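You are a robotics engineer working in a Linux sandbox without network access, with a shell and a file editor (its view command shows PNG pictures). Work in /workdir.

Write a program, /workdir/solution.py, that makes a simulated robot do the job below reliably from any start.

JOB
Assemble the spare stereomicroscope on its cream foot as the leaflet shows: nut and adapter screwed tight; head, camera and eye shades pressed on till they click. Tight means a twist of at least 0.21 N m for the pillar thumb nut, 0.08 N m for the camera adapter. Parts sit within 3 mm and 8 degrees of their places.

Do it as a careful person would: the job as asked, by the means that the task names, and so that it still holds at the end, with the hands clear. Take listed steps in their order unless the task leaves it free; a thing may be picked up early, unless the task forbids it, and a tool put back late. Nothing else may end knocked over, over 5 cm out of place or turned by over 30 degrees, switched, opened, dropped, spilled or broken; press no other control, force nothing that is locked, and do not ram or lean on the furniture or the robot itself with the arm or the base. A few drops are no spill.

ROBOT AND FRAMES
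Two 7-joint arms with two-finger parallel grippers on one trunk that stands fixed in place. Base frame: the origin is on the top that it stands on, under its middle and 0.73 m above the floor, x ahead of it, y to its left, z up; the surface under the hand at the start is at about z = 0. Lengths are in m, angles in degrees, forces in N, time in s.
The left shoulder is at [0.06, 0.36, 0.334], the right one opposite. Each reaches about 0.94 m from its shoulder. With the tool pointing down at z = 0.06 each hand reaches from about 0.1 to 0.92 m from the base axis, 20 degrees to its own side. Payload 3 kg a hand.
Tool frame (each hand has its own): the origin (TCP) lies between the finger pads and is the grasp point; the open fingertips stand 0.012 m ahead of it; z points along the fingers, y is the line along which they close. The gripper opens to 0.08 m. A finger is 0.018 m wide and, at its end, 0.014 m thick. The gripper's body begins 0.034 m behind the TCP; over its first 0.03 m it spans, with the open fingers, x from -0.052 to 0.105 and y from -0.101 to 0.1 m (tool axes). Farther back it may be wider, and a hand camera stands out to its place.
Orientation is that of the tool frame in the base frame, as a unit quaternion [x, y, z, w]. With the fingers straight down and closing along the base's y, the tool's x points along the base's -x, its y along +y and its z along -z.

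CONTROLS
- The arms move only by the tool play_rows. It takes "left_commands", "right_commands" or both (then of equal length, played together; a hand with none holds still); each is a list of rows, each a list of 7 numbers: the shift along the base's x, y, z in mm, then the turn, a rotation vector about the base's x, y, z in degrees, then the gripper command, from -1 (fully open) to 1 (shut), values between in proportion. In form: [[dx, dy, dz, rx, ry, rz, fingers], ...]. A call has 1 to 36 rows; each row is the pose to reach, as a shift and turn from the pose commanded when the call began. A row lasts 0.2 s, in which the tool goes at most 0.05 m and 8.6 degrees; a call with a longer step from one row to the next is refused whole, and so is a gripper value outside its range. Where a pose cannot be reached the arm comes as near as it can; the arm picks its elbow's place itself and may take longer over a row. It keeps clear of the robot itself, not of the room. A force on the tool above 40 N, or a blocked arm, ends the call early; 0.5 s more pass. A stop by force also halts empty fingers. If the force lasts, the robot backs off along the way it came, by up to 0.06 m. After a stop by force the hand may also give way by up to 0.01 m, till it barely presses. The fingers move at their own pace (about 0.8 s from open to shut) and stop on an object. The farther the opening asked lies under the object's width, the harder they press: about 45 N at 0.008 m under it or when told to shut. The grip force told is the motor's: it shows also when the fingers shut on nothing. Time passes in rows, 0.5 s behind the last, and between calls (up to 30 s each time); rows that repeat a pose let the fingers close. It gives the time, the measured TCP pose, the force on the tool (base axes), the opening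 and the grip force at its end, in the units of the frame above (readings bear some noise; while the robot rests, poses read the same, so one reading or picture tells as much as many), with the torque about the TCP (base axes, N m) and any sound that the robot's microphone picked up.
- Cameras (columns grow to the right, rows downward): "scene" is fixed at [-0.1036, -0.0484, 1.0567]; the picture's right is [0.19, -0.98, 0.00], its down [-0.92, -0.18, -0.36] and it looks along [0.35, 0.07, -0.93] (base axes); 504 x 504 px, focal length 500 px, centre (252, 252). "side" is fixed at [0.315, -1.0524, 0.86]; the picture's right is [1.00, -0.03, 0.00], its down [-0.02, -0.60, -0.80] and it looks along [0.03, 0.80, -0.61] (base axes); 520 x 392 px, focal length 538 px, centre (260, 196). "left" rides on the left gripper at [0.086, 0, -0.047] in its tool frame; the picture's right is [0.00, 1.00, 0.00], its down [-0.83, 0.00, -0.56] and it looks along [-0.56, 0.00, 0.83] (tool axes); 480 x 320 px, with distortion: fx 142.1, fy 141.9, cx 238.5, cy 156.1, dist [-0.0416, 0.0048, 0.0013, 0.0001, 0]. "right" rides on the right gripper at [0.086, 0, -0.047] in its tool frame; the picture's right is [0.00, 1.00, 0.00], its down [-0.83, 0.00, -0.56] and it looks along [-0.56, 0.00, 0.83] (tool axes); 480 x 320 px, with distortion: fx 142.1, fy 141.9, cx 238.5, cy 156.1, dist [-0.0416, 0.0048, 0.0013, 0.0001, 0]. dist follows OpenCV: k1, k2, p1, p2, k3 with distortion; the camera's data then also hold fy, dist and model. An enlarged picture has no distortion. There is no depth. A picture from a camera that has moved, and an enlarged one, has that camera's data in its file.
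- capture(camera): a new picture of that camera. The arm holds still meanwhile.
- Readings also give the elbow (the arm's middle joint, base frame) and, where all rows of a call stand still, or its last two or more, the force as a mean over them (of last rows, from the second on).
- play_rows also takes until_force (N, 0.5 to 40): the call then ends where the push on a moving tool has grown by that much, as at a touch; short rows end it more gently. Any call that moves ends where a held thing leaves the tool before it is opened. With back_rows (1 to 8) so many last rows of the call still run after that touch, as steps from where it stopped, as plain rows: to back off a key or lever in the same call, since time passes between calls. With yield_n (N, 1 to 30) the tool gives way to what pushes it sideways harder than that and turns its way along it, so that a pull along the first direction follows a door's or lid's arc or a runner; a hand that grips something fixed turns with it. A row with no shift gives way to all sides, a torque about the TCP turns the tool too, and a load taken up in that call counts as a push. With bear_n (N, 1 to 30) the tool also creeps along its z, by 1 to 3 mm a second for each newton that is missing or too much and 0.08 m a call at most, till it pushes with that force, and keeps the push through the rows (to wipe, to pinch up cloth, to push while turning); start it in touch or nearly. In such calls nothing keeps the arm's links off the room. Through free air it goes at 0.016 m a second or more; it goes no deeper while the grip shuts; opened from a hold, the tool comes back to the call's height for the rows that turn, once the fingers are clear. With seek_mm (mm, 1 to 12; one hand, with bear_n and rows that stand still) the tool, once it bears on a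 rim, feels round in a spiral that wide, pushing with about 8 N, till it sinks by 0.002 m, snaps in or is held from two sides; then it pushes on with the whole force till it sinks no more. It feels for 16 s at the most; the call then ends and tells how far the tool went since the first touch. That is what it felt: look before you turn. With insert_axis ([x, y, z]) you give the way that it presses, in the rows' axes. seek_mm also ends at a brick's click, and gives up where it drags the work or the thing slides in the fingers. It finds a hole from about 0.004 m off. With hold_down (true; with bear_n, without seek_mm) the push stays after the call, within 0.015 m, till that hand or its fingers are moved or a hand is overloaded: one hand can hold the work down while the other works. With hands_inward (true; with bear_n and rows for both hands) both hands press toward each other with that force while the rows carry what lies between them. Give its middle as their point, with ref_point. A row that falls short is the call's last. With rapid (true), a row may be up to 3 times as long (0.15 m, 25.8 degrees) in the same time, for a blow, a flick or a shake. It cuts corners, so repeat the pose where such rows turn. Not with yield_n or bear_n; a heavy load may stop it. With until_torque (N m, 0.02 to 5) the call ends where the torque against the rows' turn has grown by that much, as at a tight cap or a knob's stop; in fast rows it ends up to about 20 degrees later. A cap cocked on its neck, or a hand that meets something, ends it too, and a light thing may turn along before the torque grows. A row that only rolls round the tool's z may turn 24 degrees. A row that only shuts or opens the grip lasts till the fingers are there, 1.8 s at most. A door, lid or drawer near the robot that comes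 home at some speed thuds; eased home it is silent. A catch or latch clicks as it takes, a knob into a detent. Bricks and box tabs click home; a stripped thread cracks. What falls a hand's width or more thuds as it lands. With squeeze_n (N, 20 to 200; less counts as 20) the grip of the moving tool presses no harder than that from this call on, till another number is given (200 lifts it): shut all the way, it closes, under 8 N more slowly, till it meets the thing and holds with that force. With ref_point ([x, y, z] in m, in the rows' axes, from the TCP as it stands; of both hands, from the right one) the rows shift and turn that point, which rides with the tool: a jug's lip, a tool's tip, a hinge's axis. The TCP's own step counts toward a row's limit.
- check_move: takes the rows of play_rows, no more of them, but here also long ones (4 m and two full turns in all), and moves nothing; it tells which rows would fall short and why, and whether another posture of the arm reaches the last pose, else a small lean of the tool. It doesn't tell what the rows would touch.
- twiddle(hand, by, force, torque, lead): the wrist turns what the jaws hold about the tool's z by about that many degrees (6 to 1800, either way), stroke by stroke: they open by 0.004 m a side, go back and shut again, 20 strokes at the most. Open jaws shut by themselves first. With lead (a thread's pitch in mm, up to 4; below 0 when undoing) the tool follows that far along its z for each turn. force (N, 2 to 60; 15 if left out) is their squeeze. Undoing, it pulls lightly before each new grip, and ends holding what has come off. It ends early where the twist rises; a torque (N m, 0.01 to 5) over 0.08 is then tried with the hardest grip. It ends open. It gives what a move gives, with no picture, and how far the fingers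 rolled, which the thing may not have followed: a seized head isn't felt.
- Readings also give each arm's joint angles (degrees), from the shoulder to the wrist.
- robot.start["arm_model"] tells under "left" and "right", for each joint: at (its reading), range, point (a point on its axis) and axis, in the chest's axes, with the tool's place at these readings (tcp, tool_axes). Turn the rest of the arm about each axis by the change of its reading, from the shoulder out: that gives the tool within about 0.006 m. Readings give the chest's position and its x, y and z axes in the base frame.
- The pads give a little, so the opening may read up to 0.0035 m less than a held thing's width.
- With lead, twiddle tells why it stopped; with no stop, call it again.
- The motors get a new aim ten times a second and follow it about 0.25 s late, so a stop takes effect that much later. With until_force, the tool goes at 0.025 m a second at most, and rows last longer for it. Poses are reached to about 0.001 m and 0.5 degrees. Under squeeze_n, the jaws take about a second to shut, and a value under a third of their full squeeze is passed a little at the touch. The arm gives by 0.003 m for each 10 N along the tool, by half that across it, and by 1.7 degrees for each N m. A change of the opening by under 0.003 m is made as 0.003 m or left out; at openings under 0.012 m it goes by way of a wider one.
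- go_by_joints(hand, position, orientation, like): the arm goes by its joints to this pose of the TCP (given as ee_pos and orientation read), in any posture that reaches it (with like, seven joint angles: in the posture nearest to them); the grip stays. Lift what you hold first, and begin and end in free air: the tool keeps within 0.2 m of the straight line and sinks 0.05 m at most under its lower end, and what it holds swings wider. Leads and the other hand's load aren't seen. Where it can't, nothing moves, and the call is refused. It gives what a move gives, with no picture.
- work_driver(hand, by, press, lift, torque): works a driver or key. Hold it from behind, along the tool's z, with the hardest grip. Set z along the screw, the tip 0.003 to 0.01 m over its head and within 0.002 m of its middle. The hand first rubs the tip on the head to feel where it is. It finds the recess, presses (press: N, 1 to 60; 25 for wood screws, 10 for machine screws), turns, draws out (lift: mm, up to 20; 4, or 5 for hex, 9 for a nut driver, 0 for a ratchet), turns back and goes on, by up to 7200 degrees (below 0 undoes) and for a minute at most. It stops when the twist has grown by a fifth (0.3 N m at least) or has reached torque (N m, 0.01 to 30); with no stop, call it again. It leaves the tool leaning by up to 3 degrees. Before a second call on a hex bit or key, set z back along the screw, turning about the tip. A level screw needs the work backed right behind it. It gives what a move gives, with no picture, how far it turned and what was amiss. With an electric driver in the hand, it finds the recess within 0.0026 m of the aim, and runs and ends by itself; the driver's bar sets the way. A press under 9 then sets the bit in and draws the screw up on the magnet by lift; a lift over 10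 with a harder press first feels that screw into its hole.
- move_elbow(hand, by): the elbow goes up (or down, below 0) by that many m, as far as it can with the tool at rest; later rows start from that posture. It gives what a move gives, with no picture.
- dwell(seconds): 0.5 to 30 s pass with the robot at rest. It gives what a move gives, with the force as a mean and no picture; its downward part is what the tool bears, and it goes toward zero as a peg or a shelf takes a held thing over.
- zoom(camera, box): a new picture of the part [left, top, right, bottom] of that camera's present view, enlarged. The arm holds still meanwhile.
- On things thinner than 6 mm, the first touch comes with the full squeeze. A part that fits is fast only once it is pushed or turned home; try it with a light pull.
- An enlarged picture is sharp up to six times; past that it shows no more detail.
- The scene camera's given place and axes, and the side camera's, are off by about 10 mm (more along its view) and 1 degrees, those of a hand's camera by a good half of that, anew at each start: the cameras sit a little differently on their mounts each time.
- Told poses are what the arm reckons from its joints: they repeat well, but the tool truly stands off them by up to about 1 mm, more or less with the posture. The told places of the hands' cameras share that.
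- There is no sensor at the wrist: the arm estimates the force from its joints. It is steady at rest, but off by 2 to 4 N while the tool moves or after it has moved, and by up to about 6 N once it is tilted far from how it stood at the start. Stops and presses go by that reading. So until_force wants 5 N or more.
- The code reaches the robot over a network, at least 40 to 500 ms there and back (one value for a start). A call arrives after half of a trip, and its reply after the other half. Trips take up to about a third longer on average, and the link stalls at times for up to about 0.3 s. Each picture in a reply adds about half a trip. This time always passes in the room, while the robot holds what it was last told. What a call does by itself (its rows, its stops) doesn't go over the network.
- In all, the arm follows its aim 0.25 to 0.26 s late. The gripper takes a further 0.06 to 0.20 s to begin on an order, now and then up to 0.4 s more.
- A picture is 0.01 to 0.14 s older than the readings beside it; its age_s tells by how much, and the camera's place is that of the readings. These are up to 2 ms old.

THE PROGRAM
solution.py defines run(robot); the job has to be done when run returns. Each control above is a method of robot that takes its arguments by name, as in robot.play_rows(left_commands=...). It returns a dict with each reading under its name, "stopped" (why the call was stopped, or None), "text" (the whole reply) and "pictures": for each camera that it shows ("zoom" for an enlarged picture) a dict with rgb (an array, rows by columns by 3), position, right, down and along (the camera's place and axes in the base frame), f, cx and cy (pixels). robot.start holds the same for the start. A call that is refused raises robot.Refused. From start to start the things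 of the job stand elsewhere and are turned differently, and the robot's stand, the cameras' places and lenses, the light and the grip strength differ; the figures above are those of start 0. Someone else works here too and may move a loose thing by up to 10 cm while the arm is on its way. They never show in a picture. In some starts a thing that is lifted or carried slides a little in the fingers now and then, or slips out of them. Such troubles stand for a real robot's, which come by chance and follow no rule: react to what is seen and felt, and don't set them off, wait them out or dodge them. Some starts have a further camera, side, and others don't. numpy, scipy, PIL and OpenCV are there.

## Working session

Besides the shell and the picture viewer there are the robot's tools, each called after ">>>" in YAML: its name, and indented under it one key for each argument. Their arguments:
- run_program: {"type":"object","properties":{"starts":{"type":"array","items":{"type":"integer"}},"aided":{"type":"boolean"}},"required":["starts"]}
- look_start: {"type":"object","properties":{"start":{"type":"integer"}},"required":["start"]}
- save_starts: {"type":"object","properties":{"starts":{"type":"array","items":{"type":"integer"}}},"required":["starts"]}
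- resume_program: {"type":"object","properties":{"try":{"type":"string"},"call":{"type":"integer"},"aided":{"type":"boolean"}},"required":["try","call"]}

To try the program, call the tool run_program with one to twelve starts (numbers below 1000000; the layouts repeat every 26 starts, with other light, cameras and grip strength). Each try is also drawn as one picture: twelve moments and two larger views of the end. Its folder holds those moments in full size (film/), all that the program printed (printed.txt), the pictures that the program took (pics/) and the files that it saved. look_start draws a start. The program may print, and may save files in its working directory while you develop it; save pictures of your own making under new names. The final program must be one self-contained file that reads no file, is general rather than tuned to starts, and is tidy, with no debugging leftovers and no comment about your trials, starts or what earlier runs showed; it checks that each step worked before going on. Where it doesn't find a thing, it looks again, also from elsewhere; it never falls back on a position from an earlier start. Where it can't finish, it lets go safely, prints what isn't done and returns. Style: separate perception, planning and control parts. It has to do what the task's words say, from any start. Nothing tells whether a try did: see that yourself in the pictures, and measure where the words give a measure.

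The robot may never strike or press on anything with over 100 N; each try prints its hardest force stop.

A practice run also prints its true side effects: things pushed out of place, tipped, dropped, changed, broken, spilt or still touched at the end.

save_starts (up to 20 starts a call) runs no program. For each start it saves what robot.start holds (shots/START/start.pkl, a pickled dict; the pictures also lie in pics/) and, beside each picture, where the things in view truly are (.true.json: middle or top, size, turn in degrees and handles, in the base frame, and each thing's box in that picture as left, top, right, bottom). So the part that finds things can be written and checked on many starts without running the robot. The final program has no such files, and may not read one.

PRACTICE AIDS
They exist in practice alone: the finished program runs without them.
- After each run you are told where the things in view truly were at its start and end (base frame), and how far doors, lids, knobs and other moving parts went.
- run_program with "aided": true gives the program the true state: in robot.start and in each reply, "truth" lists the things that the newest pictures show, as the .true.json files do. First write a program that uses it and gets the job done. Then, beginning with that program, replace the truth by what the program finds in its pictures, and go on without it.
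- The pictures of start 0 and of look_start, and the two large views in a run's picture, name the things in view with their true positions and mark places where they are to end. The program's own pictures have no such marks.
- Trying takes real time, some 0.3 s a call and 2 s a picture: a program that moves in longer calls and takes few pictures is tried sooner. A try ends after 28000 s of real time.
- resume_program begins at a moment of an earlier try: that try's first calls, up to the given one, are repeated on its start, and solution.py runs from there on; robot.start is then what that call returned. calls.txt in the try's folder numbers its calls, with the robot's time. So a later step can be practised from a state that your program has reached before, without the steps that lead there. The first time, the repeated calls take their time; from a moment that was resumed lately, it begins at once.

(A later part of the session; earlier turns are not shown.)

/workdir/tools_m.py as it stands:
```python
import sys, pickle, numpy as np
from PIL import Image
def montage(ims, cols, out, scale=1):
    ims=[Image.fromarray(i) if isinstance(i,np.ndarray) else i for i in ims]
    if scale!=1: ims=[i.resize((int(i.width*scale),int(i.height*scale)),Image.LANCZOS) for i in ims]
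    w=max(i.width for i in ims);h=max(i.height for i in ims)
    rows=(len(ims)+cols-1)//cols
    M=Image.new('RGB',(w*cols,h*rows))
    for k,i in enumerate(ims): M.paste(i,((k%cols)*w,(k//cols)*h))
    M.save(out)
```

>>> run_program:
  starts: [2]
  aided: true

```text
start 2: the program ran to its end; ended at 20 s after 13 calls; force stops 0; side effects: none; picture: runs/005_start2/film.png
truly, at the start (base frame, m): microscope foot middle [0.374, 0.145, 0.076], turned -88.0 degrees; stage disc middle [0.198, 0.2, 0.005], turned 8.0 degrees; stage clip middle [0.217, 0.402, 0.009], turned -122.0 degrees; stage clip middle [0.492, 0.44, 0.009], turned 49.0 degrees; stop collar middle [0.249, 0.297, 0.012], turned -51.0 degrees; focus arm middle [0.373, 0.377, 0.024], turned -109.0 degrees; blue focus wheel middle [0.265, 0.475, 0.01], turned 3.0 degrees; blue focus wheel middle [0.399, 0.472, 0.01], turned 170.0 degrees; yellow-banded light ring middle [0.294, -0.129, 0.018], turned -18.0 degrees; zoom objective middle [0.127, -0.176, 0.044], turned -17.0 degrees; ribbed zoom ring middle [0.155, 0.024, 0.01], turned 63.0 degrees; eyepiece middle [0.511, -0.084, 0.025], turned -102.0 degrees; eyepiece middle [0.377, -0.253, 0.025], turned -145.0 degrees; pillar thumb nut middle [0.355, 0.534, 0.01], turned 12.0 degrees; binocular head middle [0.369, -0.016, 0.035], turned -14.0 degrees; camera adapter middle [0.44, -0.231, 0.015], turned -174.0 degrees
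truly, at the end (base frame, m): microscope foot middle [0.374, 0.145, 0.076], turned -88.0 degrees; stage disc middle [0.198, 0.2, 0.005], turned 8.0 degrees; stage clip middle [0.217, 0.402, 0.009], turned -122.0 degrees; stage clip middle [0.492, 0.44, 0.009], turned 49.0 degrees; stop collar middle [0.249, 0.297, 0.012], turned -51.0 degrees; focus arm middle [0.373, 0.377, 0.024], turned -109.0 degrees; blue focus wheel middle [0.265, 0.475, 0.01], turned 3.0 degrees; blue focus wheel middle [0.399, 0.472, 0.01], turned 170.0 degrees; yellow-banded light ring middle [0.294, -0.129, 0.018], turned -18.0 degrees; zoom objective middle [0.127, -0.176, 0.044], turned -17.0 degrees; ribbed zoom ring middle [0.155, 0.024, 0.01], turned 63.0 degrees; eyepiece middle [0.511, -0.084, 0.025], turned -102.0 degrees; eyepiece middle [0.377, -0.253, 0.025], turned -145.0 degrees; pillar thumb nut middle [0.355, 0.534, 0.01], turned 12.0 degrees; binocular head middle [0.369, -0.016, 0.035], turned -14.0 degrees; camera adapter middle [0.44, -0.231, 0.015], turned -174.0 degrees
bow: [-0.11, 0.094, 0.4169]  |left hand out of reach, approached as far as the arm can: row 2 (row 2: the arm would meet the robot's body; short by 0.007 m and 0.0 degrees)  |left joints allow a turn about the tool's z of: [280.0, 0.0] {'left hand out of reach, approached as far as the arm can': "row 2 (row 2: the arm would meet the robot's body; short by 0.007 m and 0.0 degrees)", "left joints allow a turn about the tool's z of": [280.0, 0.0]}
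t: 10.6  |left_ee_pos: [0.3994, 0.2992, 0.1498]  |left_orientation: [0.001, 1.0, 0.0, -0.001]  |left_wrist_force: [-3.3, 0.9, 0.7]  |left_wrist_torque: [-0.26, -0.27, 0.09]  |left_width: 0.0799  |left_gripper_force: 0.0  |left_joint angles: [-60.2, -54.7, 82.3, 159.8, 69.4, 59.8, -36.8]  |left_elbow: [0.006, 0.101, 0.5259]  |left joints allow a turn about the tool's z of: [210.0, -60.0] {"left joints allow a turn about the tool's z of": [210.0, -60.0]}
t: 12.2  |left_ee_pos: [0.3995, 0.2993, 0.1498]  |left_orientation: [0.001, 1.0, 0.001, 0.002]  |left_wrist_force: [-3.1, 1.1, 0.5]  |left_mean force: [-3.18, 0.95, 0.47]  |left_wrist_torque: [-0.28, -0.24, 0.08]  |left_width: 0.0799  |left_gripper_force: 0.1  |left_joint angles: [-60.0, -54.8, 82.3, 159.9, 69.7, 59.6, -36.9]  |left_elbow: [0.005, 0.1009, 0.525] {'left_mean force': [-3.18, 0.95, 0.47], 'right_mean force': [-2.03, 0.68, 1.07]}
t: 16.6  |left_ee_pos: [0.3001, -0.0004, 0.2999]  |left_orientation: [0.866, -0.5, 0.0, 0.0]  |left_wrist_force: [-3.0, 1.3, 1.8]  |left_wrist_torque: [-0.18, -0.16, -0.03]  |left_width: 0.0799  |left_gripper_force: 0.0  |left_joint angles: [70.8, -18.1, -14.0, 142.6, -5.2, 55.1, -179.5]  |left_elbow: [0.0719, 0.387, 0.659] {}
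t: 18.5  |left_ee_pos: [0.3001, -0.0004, 0.2998]  |left_orientation: [0.866, -0.499, 0.0, 0.0]  |left_wrist_force: [-2.8, 0.4, -0.5]  |left_wrist_torque: [-0.13, -0.09, 0.03]  |left_width: 0.0799  |left_gripper_force: 0.2  |left_joint angles: [121.2, -36.4, -60.1, 140.6, -34.8, 64.2, -156.3]  |left_elbow: [0.201, 0.4551, 0.613] {}
t: 20.0  |left_ee_pos: [0.3998, 0.1007, 0.2998]  |left_orientation: [0.866, -0.499, 0.0, 0.001]  |left_wrist_force: [-4.2, 1.9, -1.4]  |left_wrist_torque: [-0.22, -0.44, -0.1]  |left_width: 0.0799  |left_gripper_force: 0.0  |left_joint angles: [107.8, -44.6, -63.6, 140.6, -42.2, 69.3, -169.6]  |left_elbow: [0.1899, 0.5238, 0.585]  |left joints allow a turn about the tool's z of: [50.0, -320.0] {"left joints allow a turn about the tool's z of": [50.0, -320.0]}
['Refused', 'start']
```

```bash
cd /workdir; head -c 4200 runs/005_start2/printed.txt
```

```text
t: 6.5  |left_ee_pos: [0.2688, 0.2684, 0.2355]  |left_orientation: [0.0, 1.0, 0.001, 0.001]  |left_wrist_force: [-1.7, 0.1, 0.6]  |left_wrist_torque: [-0.05, -0.15, -0.05]  |left_width: 0.0799  |left_gripper_force: 0.1  |left_joint angles: [-31.9, -98.8, 60.8, 173.8, 61.7, 101.7, -26.3]  |left_elbow: [-0.1719, 0.131, 0.3249]  |left hand out of reach, approached as far as the arm can: row 6 (row 6: joint 2, 4 at its end (1 is at the shoulder); short by 0.029 m and 0.0 degrees)  |left joints allow a turn about the tool's z of: [180.0, -140.0] {'left hand out of reach, approached as far as the arm can': 'row 6 (row 6: joint 2, 4 at its end (1 is at the shoulder); short by 0.029 m and 0.0 degrees)', "left joints allow a turn about the tool's z of": [180.0, -140.0]}
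{'stopped': None, 'text': 'left hand would fall short: row 1 (row 1: joint 2, 4 at its end (1 is at the shoulder); short by 0.182 m and 0.0 degrees; another posture of the arm reaches the last pose)', 'left hand would fall short': 'row 1 (row 1: joint 2, 4 at its end (1 is at the shoulder); short by 0.182 m and 0.0 degrees; another posture of the arm reaches the last pose)', 'truth': [{'name': 'microscope foot', 'centre': [0.374, 0.145, 0.076], 'size': [0.144, 0.174, 0.152], 'yaw': -88.0, 'tilt': 0, 'foot_top_z': [0.0, 0.152]}, {'name': 'stage disc', 'centre': [0.198, 0.2, 0.005], 'size': [0.055, 0.055, 0.01], 'yaw': 8.0, 'tilt': 0, 'foot_top_z': [0.0, 0.01]}, {'name': 'stage clip', 'centre': [0.217, 0.402, 0.009], 'size': [0.044, 0.017, 0.018], 'yaw': -122.0, 'tilt': 0, 'foot_top_z': [0.0, 0.018]}, {'name': 'stage clip', 'centre': [0.492, 0.44, 0.009], 'size': [0.044, 0.017, 0.018], 'yaw': 49.0, 'tilt': 0, 'foot_top_z': [0.0, 0.018]}, {'name': 'stop collar', 'centre': [0.249, 0.297, 0.012], 'size': [0.037, 0.031, 0.024], 'yaw': -51.0, 'tilt': 0, 'foot_top_z': [0.0, 0.024]}, {'name': 'focus arm', 'centre': [0.373, 0.377, 0.024], 'size': [0.076, 0.131, 0.048], 'yaw': -109.0, 'tilt': 0, 'foot_top_z': [0.0, 0.048]}, {'name': 'blue focus wheel', 'centre': [0.265, 0.475, 0.01], 'size': [0.037, 0.037, 0.02], 'yaw': 3.0, 'tilt': 0, 'foot_top_z': [0.0, 0.02]}, {'name': 'blue focus wheel', 'centre': [0.399, 0.472, 0.01], 'size': [0.037, 0.037, 0.02], 'yaw': 170.0, 'tilt': 0, 'foot_top_z': [0.0, 0.02]}, {'name': 'yellow-banded light ring', 'centre': [0.294, -0.129, 0.018], 'size': [0.058, 0.058, 0.036], 'yaw': -18.0, 'tilt': 0, 'foot_top_z': [0.0, 0.036]}, {'name': 'zoom objective', 'centre': [0.127, -0.176, 0.044], 'size': [0.051, 0.051, 0.088], 'yaw': -17.0, 'tilt': 0, 'foot_top_z':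 [0.0, 0.088]}, {'name': 'ribbed zoom ring', 'centre': [0.155, 0.024, 0.01], 'size': [0.055, 0.055, 0.02], 'yaw': 63.0, 'tilt': 0, 'foot_top_z': [0.0, 0.02]}, {'name': 'eyepiece', 'centre': [0.511, -0.084, 0.025], 'size': [0.028, 0.028, 0.05], 'yaw': -102.0, 'tilt': 0, 'foot_top_z': [0.0, 0.05]}, {'name': 'eyepiece', 'centre': [0.377, -0.253, 0.025], 'size': [0.028, 0.028, 0.05], 'yaw': -145.0, 'tilt': 0, 'foot_top_z': [0.0, 0.05]}, {'name': 'pillar thumb nut', 'centre': [0.355, 0.534, 0.01], 'size': [0.031, 0.031, 0.019], 'yaw': 12.0, 'tilt': 0, 'foot_top_z': [0.0, 0.019]}, {'name': 'binocular head', 'centre': [0.369, -0.016, 0.035], 'size': [0.09, 0.071, 0.07], 'yaw': -14.0, 'tilt': 0, 'foot_top_z': [0.0, 0.07]}, {'name': 'camera adapter', 'centre': [0.44, -0.231, 0.015], 'size': [0.029, 0.029, 0.041], 'yaw': -174.0, 'tilt': 90, 'foot_top_z': [0.0, 0.03]}], 'pictures': {}}
t: 7.3  |left_ee_pos: [0.2688, 0.2674, 0.2333]  |left_orientation: [0.0, 1.0, 0.0, 0.0]  |left_wrist_force: [-1.9, -0.8, 1.0]  |left_wrist_torque: [0.06, -0.24, -0.07]  |left_width: 0.0799  |left_gripper_force: 0.1  |left_joint angles: [-31.6, -98.6, 61.3, 173.9, 62.2, 101.5, -26.1]  |left_elbow: [-0.1729, 0.1311, 0.3259]  |left hand out of reach, approached as far as the arm can: row 1 (row 1: joint 2, 4 at its end (1 is at the shoulder); short by 0.032 m and 0.0 degrees)  |left joints allow a turn about the tool's z of: [180.0, -140.0] {'left hand out of reach, approached as far as the arm can': 'row 1 (row 1: joint 2, 4 at its end (1 is at the shoulder); short by 0.032 m and 0.0 degrees)', "left joints allow a turn about t
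```

```bash
cd /workdir; cat > dev/rect.py <<'E'
import sys; sys.path.insert(0,'/workdir')
from tools_m import *
import cv2
def rect(p,z=0,res=.003,xr=(-.15,.9),yr=(-.8,.85)):
    xs=np.arange(xr[1],xr[0],-res); ys=np.arange(yr[1],yr[0],-res)
    X,Y=np.meshgrid(xs,ys,indexing='ij'); d=np.stack([X,Y,X*0+z],-1)-p['position']
    u=p['cx']+p['f']*(d@p['right'])/(d@p['along']); v=p['cy']+p['f']*(d@p['down'])/(d@p['along'])
    im=cv2.remap(p['rgb'],u.astype('f4'),v.astype('f4'),cv2.INTER_LINEAR)
    for x in np.arange(-.1,.9,.1):
        r=int((xr[1]-x)/res); im[r,::4]=(255,255,0) if abs(x)>.01 else (255,0,0)
    for y in np.arange(-.7,.85,.1):
        c=int((yr[1]-y)/res); im[::4,c]=(255,255,0) if abs(y)>.01 else (255,0,0)
    return im
if __name__=='__main__':
    S=[pickle.load(open(f'shots/{i}/start.pkl','rb')) for i in range(13)]
    montage([rect(s['pictures']['scene']) for s in S[1:]],3,'m.png')
E
python3 dev/rect.py
```

```text
(no output)
```

View /workdir/m.png

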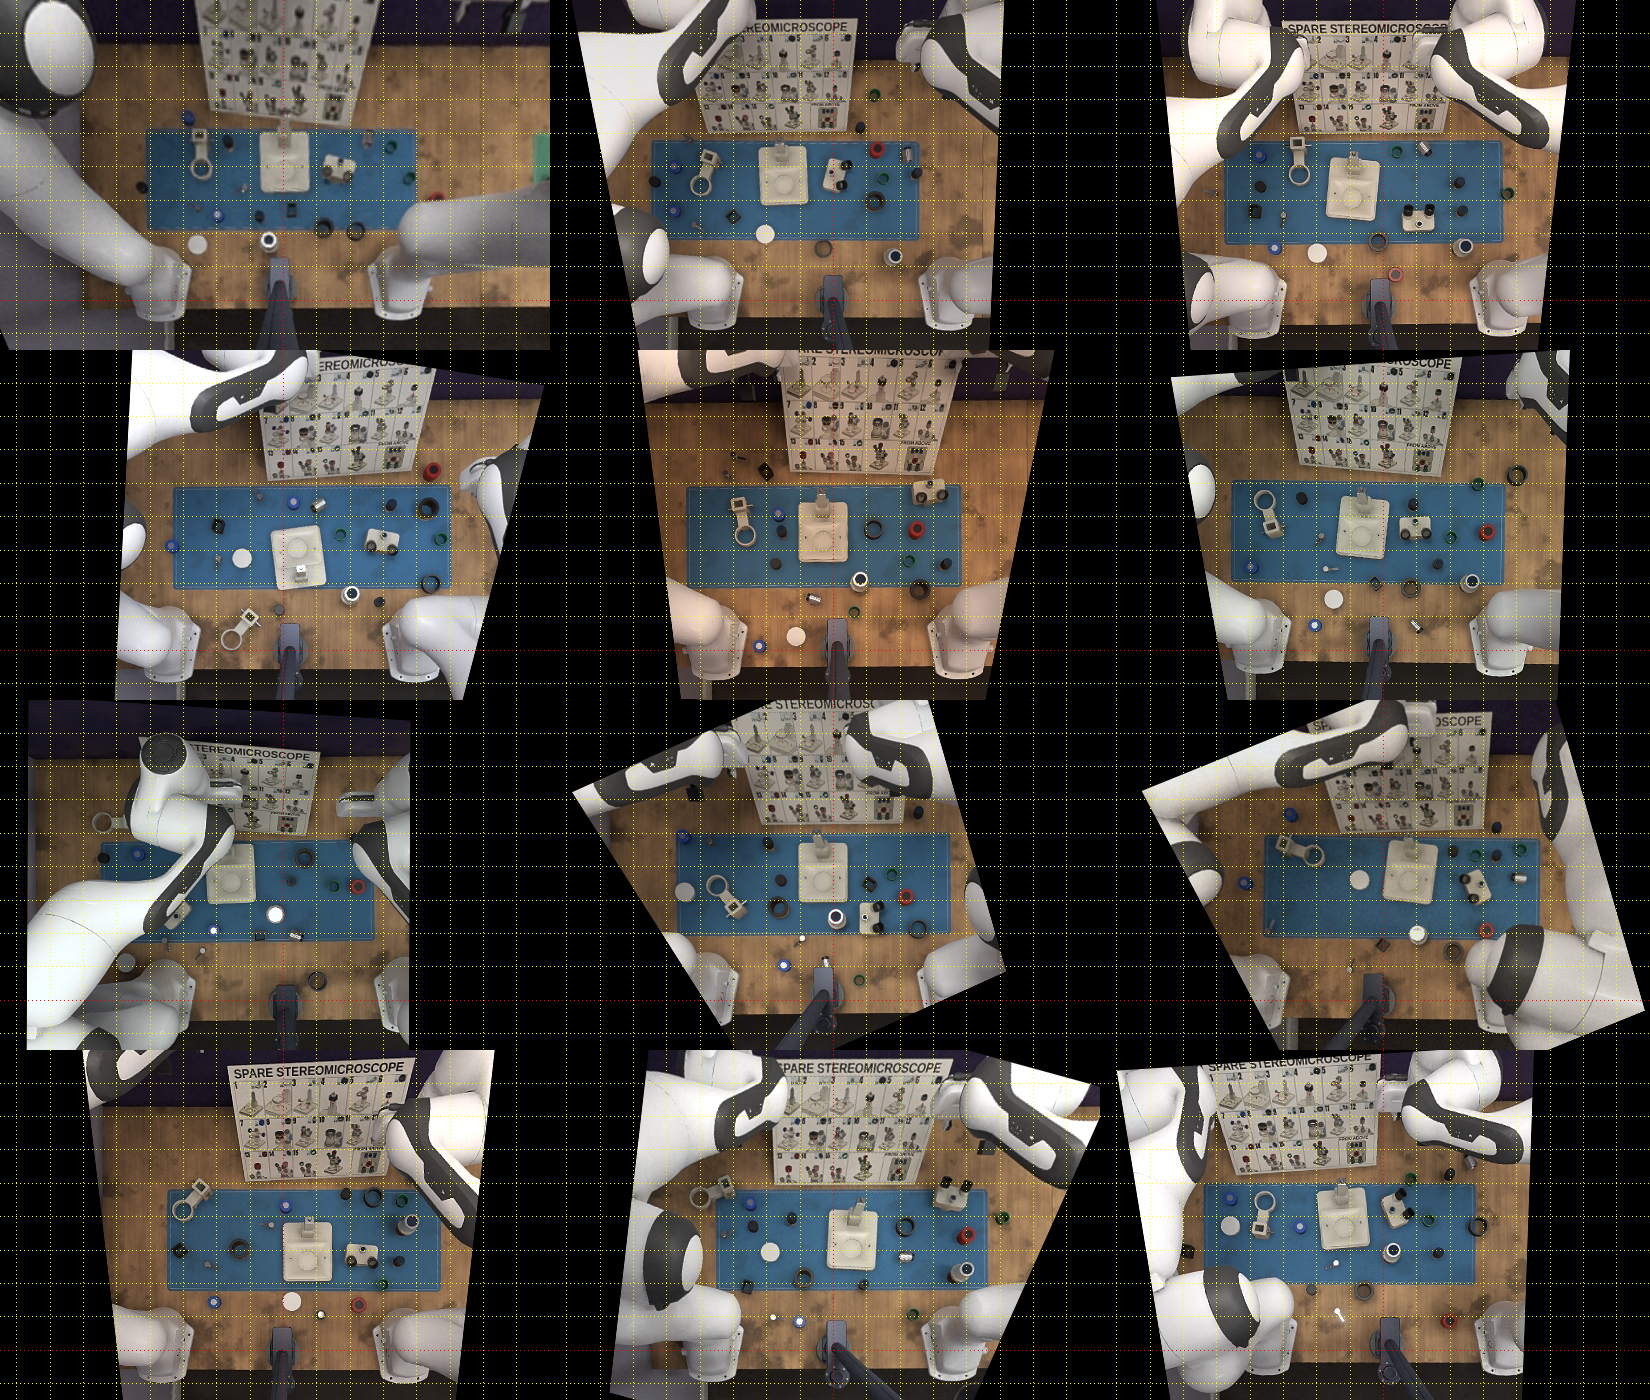

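```bash
cd /workdir; mkdir -p src; cat > src/a_geometry.py <<'E'
import itertools
from dataclasses import dataclass, field

import cv2
import numpy as np
from scipy.optimize import least_squares
from scipy.spatial.transform import Rotation

MM = 1e-3
HANDS = ("left", "right")


class Trouble(Exception):
    """A step did not go as planned; the message says what was seen or felt."""


# ======================================================================================
# Geometry: a pose is a 4 x 4 matrix, lengths are in m, angles in degrees
# ======================================================================================

def shift(x=0.0, y=0.0, z=0.0):
    pose = np.eye(4)
    pose[:3, 3] = x, y, z
    return pose


def turn(x=0.0, y=0.0, z=0.0):
    """The pose that only rotates, by the rotation vector (x, y, z)."""
    pose = np.eye(4)
    pose[:3, :3] = cv2.Rodrigues(np.radians([x, y, z], dtype=float))[0]
    return pose


def inverse(pose):
    result = np.eye(4)
    result[:3, :3] = pose[:3, :3].T
    result[:3, 3] = -pose[:3, :3].T @ pose[:3, 3]
    return result


def transform(pose, points):
    return np.asarray(points, float) @ pose[:3, :3].T + pose[:3, 3]


def unit(vectors):
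    return vectors / np.maximum(np.linalg.norm(vectors, axis=-1, keepdims=True), 1e-12)


def rotation_between(start, end):
    """The rotation vector, in base axes, that takes one pose's axes to the other's."""
    return Rotation.from_matrix(end[:3, :3] @ start[:3, :3].T).as_rotvec(degrees=True)


def blend(start, end, share):
    """The pose that lies this share of the straight way from start to end."""
    pose = turn(*share * rotation_between(start, end)) @ start
    pose[:3, 3] = start[:3, 3] + share * (end[:3, 3] - start[:3, 3])
    return pose


def gap(a, b):
    return float(np.linalg.norm(a[:3, 3] - b[:3, 3]))


def angle_between(a, b):
    return float(np.degrees(np.arccos(np.clip(unit(a) @ unit(b), -1, 1))))


def heading(pose):
    return float(np.degrees(np.arctan2(pose[1, 0], pose[0, 0])))


def wrap(degrees, period=360.0):
    return (degrees + period / 2) % period - period / 2


UP = np.array([0.0, 0.0, 1.0])
FINGERS_DOWN = turn(y=180)

E
cat > src/d_kinematics.py <<'E'
# ======================================================================================
# Planning: the arms' kinematics
# ======================================================================================

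UPPER_ARM, FOREARM, ELBOW_OFFSET, WRIST_OFFSET, WRIST_TO_TCP = 0.316, 0.384, 0.0825, 0.088, 0.207
LINKS = ((0, 0, 0), (0, 0, -90), (0, UPPER_ARM, 90), (ELBOW_OFFSET, 0, 90),
         (-ELBOW_OFFSET, FOREARM, -90), (0, 0, 90), (WRIST_OFFSET, 0, 90))
LINK_POSES = np.array([turn(x=twist) @ shift(reach, 0, rise) for reach, rise, twist in LINKS])


def spins(radians):
    """Poses that turn about z, one for each of the angles."""
    poses = np.zeros(np.shape(radians) + (4, 4))
    poses[..., 0, 0] = poses[..., 1, 1] = np.cos(radians)
    poses[..., 1, 0] = np.sin(radians)
    poses[..., 0, 1] = -poses[..., 1, 0]
    poses[..., 2, 2] = poses[..., 3, 3] = 1
    return poses


class Kinematics:
    """Forward and inverse kinematics of one arm. A posture holds the seven joint readings."""

    def __init__(self, hand, start):
        model = start["arm_model"][hand]
        side = 1 if hand == "right" else -1
        self.signs = np.array([side, 1, side, -1, side, -1, side])
        self.zeros = np.array([0, 0, 0, 0, 0, 180, 0])
        self.low, self.high = np.array(model["range"]).T
        self.shoulder = shift(*np.add(start["chest position"], model["point"][0]))
        self.mount = shift(z=WRIST_TO_TCP) @ turn(z=180)

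    def frames(self, postures):
        """The poses of the seven links and of the tool, for any array of postures."""
        joints = spins(np.radians(self.signs * postures + self.zeros))
        frames = [self.shoulder]
        for index, link in enumerate(LINK_POSES):
            frames.append(frames[-1] @ link @ joints[..., index, :, :])
        return np.stack(frames[1:] + [frames[-1] @ self.mount], axis=-3)

    def tool(self, postures):
        return self.frames(postures)[..., -1, :, :]

    def slack(self, postures):
        """How many degrees the joint nearest to its end has left."""
        return np.minimum(postures - self.low, self.high - postures).min(axis=-1)

    def postures(self, tool, step=4.0):
        """Postures that reach a tool pose, sampled along the last joint's range."""
        last = np.radians(self.signs[6] * np.arange(self.low[6], self.high[6], step))
        wrist = tool @ inverse(self.mount) @ spins(-last) @ inverse(LINK_POSES[6])
        span = wrist[:, :3, 3] - self.shoulder[:3, 3]
        a, upper, fore = ELBOW_OFFSET, UPPER_ARM, FOREARM
        along, across = 2 * (upper * fore - a * a), -2 * a * (upper + fore)
        cosine = ((span ** 2).sum(1) - 2 * a * a - upper ** 2 - fore ** 2) / np.hypot(along, across)
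        elbow = np.arctan2(across, along) - np.arccos(np.clip(cosine, -1, 1))
        side = a * np.cos(elbow) + upper * np.sin(elbow) - a
        ahead = upper * np.cos(elbow) - a * np.sin(elbow) + fore
        x, y, z = np.einsum("nij,ni->jn", wrist[:, :3, :3], span)
        valid = (np.abs(cosine) < 1) & (np.abs(z) < np.abs(side))
        first_roll = np.arcsin(np.clip(z / side, -1, 1))
        found = []
        for roll in (first_roll, np.pi - first_roll):
            bend = np.arctan2(ahead, side * np.cos(roll)) - np.arctan2(y, x)
            lower = LINK_POSES[3] @ spins(elbow) @ LINK_POSES[4] @ spins(roll) @ LINK_POSES[5] @ spins(bend)
            r = wrist[:, :3, :3] @ lower[:, :3, :3].transpose(0, 2, 1)
            for flip in (1, -1):
                found.append(np.stack([
                    np.arctan2(flip * r[:, 1, 2], flip * r[:, 0, 2]),
                    flip * np.arccos(np.clip(r[:, 2, 2], -1, 1)),
                    np.arctan2(flip * r[:, 2, 1], -flip * r[:, 2, 0]),
                    elbow, roll, bend, last], axis=1)[valid])
        middle = (self.low + self.high) / 2
        postures = middle + wrap((np.degrees(np.concatenate(found)) - self.zeros) * self.signs - middle)
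        return postures[self.slack(postures) > 0]

    def track(self, postures, tool):
        """Where the least joint motion takes each posture when the tool goes to a nearby pose."""
        for attempt in range(4):
            frames = self.frames(postures)
            now, axes, points = frames[:, -1], frames[:, :7, :3, 2], frames[:, :7, :3, 3]
            miss = np.hstack([tool[:3, 3] - now[:, :3, 3],
                              np.cross(now[:, :3, :3], tool[None, :3, :3], axis=1).sum(2) / 2])
            if attempt == 3:
                return postures, np.abs(miss).max(axis=1) < 0.002
            jacobian = np.concatenate([np.cross(axes, now[:, None, :3, 3] - points), axes], axis=2)
            square = jacobian.transpose(0, 2, 1) @ jacobian + 1e-4 * np.eye(6)
            step = (jacobian @ np.linalg.solve(square, miss[..., None]))[..., 0]
            postures = postures + self.signs * np.degrees(step)

E
cat > dev/t_kin.py <<'E'
import pickle,time
exec(open('src/a_geometry.py').read()); exec(open('src/d_kinematics.py').read())
for i in range(0,13,2):
    s=pickle.load(open(f'shots/{i}/start.pkl','rb'))
    for h in HANDS:
        k=Kinematics(h,s); q=np.array(s['arm_model'][h]['at']); T=k.tool(q)
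        M=shift(*s[h+'_ee_pos']); M[:3,:3]=Rotation.from_quat(s[h+'_orientation']).as_matrix()
        t=time.time(); P=k.postures(M); t=time.time()-t
        print(i,h,((inverse(T)@M)[:3,3]*1000).round(1),rotation_between(T,M).round(2),len(P),np.abs(k.tool(P)-M).max().round(6),np.abs(P-q).max(1).min().round(1),round(t,4), s['arm_model'][h]['range'][6],q.round())
print(k.track(P[:3],shift(.03,0,-.02)@M))
E
python3 dev/t_kin.py
```

```text
0 left [-0.1  0.5 -0.1] [-0.    0.06  0.04] 45 0.0 6.8 0.0006 [-209.0, 119.0] [ 12.   6.   5. 124.  -1.  50.  18.]
0 right [ 0.1  0.1 -0. ] [0.03 0.01 0.06] 48 0.0 63.9 0.0003 [-209.0, 119.0] [  8.   1.   5. 128.  -0.  51.  13.]
2 left [0.3 0.1 0. ] [-0.    0.03 -0.02] 51 0.0 18.4 0.0004 [-209.0, 119.0] [  5.  -6.   5. 122.   1.  64.   9.]
2 right [0.1 0.1 0.1] [ 0.03 -0.04 -0.02] 52 0.0 5.9 0.0003 [-209.0, 119.0] [ 13. -12.   6. 131.   1.  61.  18.]
4 left [ 0.  -0.1  0. ] [ 0.04  0.03 -0.03] 39 0.0 9.3 0.0003 [-209.0, 119.0] [ 28.  14.   4. 106.  -1.  60.  33.]
4 right [ 0.  -0.2  0.3] [ 0.02  0.01 -0.06] 51 0.0 0.2 0.0003 [-209.0, 119.0] [ -1. -54. -13. 161. -11.  72.  -5.]
6 left [ 0.1 -0.  -0. ] [-0.    0.03  0.03] 37 0.0 5.6 0.0004 [-209.0, 119.0] [ 12.  16.   5. 108.  -2.  56.  18.]
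6 right [ 0.2 -0.4  0.1] [0.02 0.02 0.01] 52 0.0 4.0 0.0003 [-209.0, 119.0] [ -1. -13.   1. 137.   0.  56.  -0.]
8 left [-0.1 -0.2  0.2] [0.06 0.03 0.03] 49 0.0 8.1 0.0003 [-209.0, 119.0] [ -7. -10.  24. 142.   5.  48.  12.]
8 right [-0.1 -0.3  0.1] [-0.01  0.03  0.  ] 50 0.0 20.6 0.0003 [-209.0, 119.0] [ 16.  -5.   5. 137.   1.  48.  21.]
10 left [-0.1 -0.2 -0.1] [-0.02 -0.01  0.03] 41 0.0 3.9 0.0003 [-209.0, 119.0] [ 10.  10.   5. 105.  -1.  65.  14.]
10 right [-0.2 -0.1  0.1] [ 0.01  0.01 -0.  ] 54 0.0 4.8 0.0003 [-209.0, 119.0] [  5. -25.   6. 146.   3.  59.   9.]
12 left [0.1 0.2 0.1] [0.   0.   0.06] 52 0.0 4.9 0.0003 [-209.0, 119.0] [-19. -22.  -0. 143.  -0.  59. -19.]
12 right [0.1 0.  0.2] [-0.  0.  0.] 44 0.0 3.1 0.0003 [-209.0, 119.0] [ 30.   6.   5. 120.  -1.  54.  35.]
(array([[101.60679528,  76.03222265, -97.57096279, 109.58949906,
         74.30689176,  92.26545574,  -9.22371592],
       [102.84671336,  61.97644397, -90.38797823, 110.53354226,
         63.39788313,  80.8395718 ,  -5.6136703 ],
       [102.60132304,  52.04757803, -85.20123179, 111.42445345,
         55.08712681,  73.37820775,  -1.91194748]]), array([ True,  True,  True]))
```

```bash
cd /workdir; cat > dev/t_room.py <<'E'
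import sys; sys.path.insert(0,'/workdir')
from tools_m import *
import cv2
S=[pickle.load(open(f'shots/{i}/start.pkl','rb')) for i in range(13)]
def bp(p,u,v,ax,val):
    d=p['along']+p['right']*(u-p['cx'])/p['f']+p['down']*(v-p['cy'])/p['f']; return (p['position']+d*(val-p['position'][ax])/d[ax]).round(3)
p=S[7]['pictures']['side']; print([bp(p,u,v,1,0) for u,v in((178,291),(97,0),(220,262),(122,315),(188,345))])
p=S[2]['pictures']['side']; print([bp(p,u,v,1,0) for u,v in((112,207),(60,208),(0,70),(78,258))])
p=S[1]['pictures']['side']; print([bp(p,u,v,1,0) for u,v in((188,130),(152,128),(112,15),(163,160))])
p=S[4]['pictures']['side']; print([bp(p,u,v,1,0) for u,v in((200,145),(168,140),(125,10))])
# leaflet
p=S[10]['pictures']['scene']; a=bp(p,697-504,674-504,2,0); b=bp(p,884-504,666-504,2,0); print(a,b,np.linalg.norm(a-b))
for z in (.2,.22,.24,.26,.28):
    c=bp(p,680-504,540-504,2,z); d=bp(p,905-504,532-504,2,z); print(z,c,d,np.linalg.norm(c-d))
p=S[4]['pictures']['side']; a=bp(p,349,300,2,0); print(a,bp(p,443,318,2,0),bp(p,451,205,1,a[1]))
E
python3 dev/t_room.py
```

```text
[array([-0.006,  0.   ,  0.098]), array([-0.081,  0.   ,  0.485]), array([0.087, 0.   , 0.095]), array([-0.105,  0.   ,  0.122]), array([ 0.005,  0.   , -0.008])]
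[array([0.088, 0.   , 0.129]), array([0.001, 0.   , 0.133]), array([-0.018,  0.   ,  0.381]), array([0.003, 0.   , 0.013])]
[array([0.086, 0.   , 0.105]), array([-0.002,  0.   ,  0.1  ]), array([-0.044,  0.   ,  0.354]), array([0.012, 0.   , 0.011])]
[array([0.083, 0.   , 0.123]), array([-0.007,  0.   ,  0.124]), array([-0.078,  0.   ,  0.458])]
[0.505 0.118 0.   ] [ 0.525 -0.309  0.   ] 0.4274681274668323
0.2 [0.703 0.133 0.2  ] [ 0.722 -0.31   0.2  ] 0.4434072620063862
0.22 [0.689 0.13  0.22 ] [ 0.707 -0.303  0.22 ] 0.4333739724533535
0.24 [0.674 0.126 0.24 ] [ 0.692 -0.296  0.24 ] 0.4223837118071671
0.26 [0.659 0.123 0.26 ] [ 0.677 -0.289  0.26 ] 0.41239301642971593
0.28 [0.644 0.119 0.28 ] [ 0.661 -0.282  0.28 ] 0.40136018736292217
[ 0.526 -0.327  0.   ] [ 0.716 -0.327 -0.   ] [ 0.676 -0.327  0.277]
```

```bash
cd /workdir; cat > dev/t_mount.py <<'E'
import pickle,time
exec(open('src/a_geometry.py').read()); exec(open('src/d_kinematics.py').read())
np.set_printoptions(suppress=True,linewidth=200)
def cam(p):
    T=np.eye(4); T[:3,:3]=np.array([p['right'],p['down'],p['along']]).T; T[:3,3]=p['position']; return T
N=np.eye(4); a=np.radians(34.1); N[:3,:3]=np.array([[0,1,0],[-np.cos(a),0,-np.sin(a)],[-np.sin(a),0,np.cos(a)]]).T
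for i in range(0,13,2):
    s=pickle.load(open(f'shots/{i}/start.pkl','rb'))
    for h in HANDS:
        m=s['arm_model'][h]; M=shift(*np.add(m['tcp'],s['chest position'])); M[:3,:3]=np.array(m['tool_axes']).T
        X=inverse(M)@cam(s['pictures'][h]); p=s['pictures'][h]
        print(i,h,(X[:3,3]*1000).round(1),rotation_between(N,X).round(2),p['f'],p['cx'],p['cy'],p['dist'])
for s in pickle.load(open('runs/003_start0/shots.pkl','rb')):
    h=s['cam']; st=s['state']; M=shift(*st[h+'_ee_pos']); M[:3,:3]=Rotation.from_quat(st[h+'_orientation']).as_matrix()
    X=inverse(M)@cam(s); print(h,(X[:3,3]*1000).round(1),rotation_between(N,X).round(2),st[h+'_ee_pos'])
E
python3 dev/t_mount.py
```

```text
0 left [ 86.6  -0.2 -47. ] [-0.08 -0.    0.08] 142.1 238.5 156.1 [-0.0416  0.0048  0.0013  0.0001  0.    ]
0 right [ 85.7   0.2 -47.7] [-0.04 -0.01  0.07] 142.1 238.5 156.1 [-0.0416  0.0048  0.0013  0.0001  0.    ]
2 left [ 86.3   0.4 -46.9] [ 0.01 -0.06  0.02] 142.1 238.5 156.1 [-0.0416  0.0048  0.0013  0.0001  0.    ]
2 right [ 85.8  -0.2 -47.5] [-0.   -0.05  0.03] 142.1 238.5 156.1 [-0.0416  0.0048  0.0013  0.0001  0.    ]
4 left [ 85.4  -0.6 -47.1] [ 0.09 -0.16 -0.05] 142.1 238.5 156.1 [-0.0416  0.0048  0.0013  0.0001  0.    ]
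4 right [ 85.8   0.  -47.2] [ 0.08 -0.15 -0.06] 142.1 238.5 156.1 [-0.0416  0.0048  0.0013  0.0001  0.    ]
6 left [ 86.1   0.1 -47.1] [-0.01 -0.13  0.  ] 142.1 238.5 156.1 [-0.0416  0.0048  0.0013  0.0001  0.    ]
6 right [ 86.   -0.5 -47.5] [-0.02 -0.12 -0.  ] 142.1 238.5 156.1 [-0.0416  0.0048  0.0013  0.0001  0.    ]
8 left [ 86.   -0.9 -47. ] [-0.13 -0.14 -0.09] 142.1 238.5 156.1 [-0.0416  0.0048  0.0013  0.0001  0.    ]
8 right [ 85.4   0.  -47.2] [-0.13 -0.13 -0.08] 142.1 238.5 156.1 [-0.0416  0.0048  0.0013  0.0001  0.    ]
10 left [ 86.7   0.1 -47.2] [ 0.08 -0.15  0.  ] 142.1 238.5 156.1 [-0.0416  0.0048  0.0013  0.0001  0.    ]
10 right [ 85.8  -0.4 -47.4] [ 0.07 -0.14  0.01] 142.1 238.5 156.1 [-0.0416  0.0048  0.0013  0.0001  0.    ]
12 left [ 86.   -0.2 -47.3] [-0.03 -0.04  0.03] 142.1 238.5 156.1 [-0.0416  0.0048  0.0013  0.0001  0.    ]
12 right [ 85.9   0.3 -47.6] [-0.03 -0.03  0.03] 142.1 238.5 156.1 [-0.0416  0.0048  0.0013  0.0001  0.    ]
left [ 86.6  -0.1 -46.9] [-0.05 -0.07  0.14] [0.3996, 0.2995, 0.2994]
left [ 86.6  -0.2 -47.1] [-0.06 -0.05  0.08] [0.3712, 0.0784, 0.2499]
left [ 86.8  -0.3 -46.7] [-0.1  -0.24  0.04] [0.3234, 0.2769, 0.12]
left [ 86.5  -0.3 -47.1] [-0.07 -0.14  0.16] [0.4013, 0.3576, 0.1201]
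left [ 86.2  -0.3 -46.4] [-0.1  -0.11  0.12] [0.4028, 0.2706, 0.1202]
left [ 86.8   0.3 -46.9] [ 0.01 -0.08  0.09] [0.4486, 0.4782, 0.1209]
left [ 86.7   0.  -47.1] [-0.07 -0.05  0.12] [0.335, 0.3957, 0.1197]
left [ 86.3  -0.  -47.1] [0.  0.  0.1] [0.2285, 0.1926, 0.2182]
right [ 85.4  -0.1 -46.9] [-0.11 -0.08  0.05] [0.1981, -0.0965, 0.1602]
right [ 85.3  -0.1 -47.4] [-0.1  -0.02  0.04] [0.2078, -0.2011, 0.2503]
right [ 85.7  -0.1 -47.6] [-0.1  -0.14  0.04] [0.3225, -0.2354, 0.1193]
right [ 85.3   0.3 -47.2] [-0.04 -0.04  0.05] [0.4311, -0.1857, 0.1199]
right [ 85.6   0.2 -47.6] [-0.12 -0.08  0.16] [0.295, -0.1287, 0.1605]
right [ 85.6   0.  -47.4] [-0.21 -0.12  0.13] [0.1695, -0.1054, 0.1599]
right [ 85.7   0.2 -47.5] [-0.08 -0.    0.05] [0.4064, -0.3848, 0.12]
right [ 85.6  -0.2 -47.4] [-0.11 -0.09  0.08] [0.4355, -0.1252, 0.1597]
```

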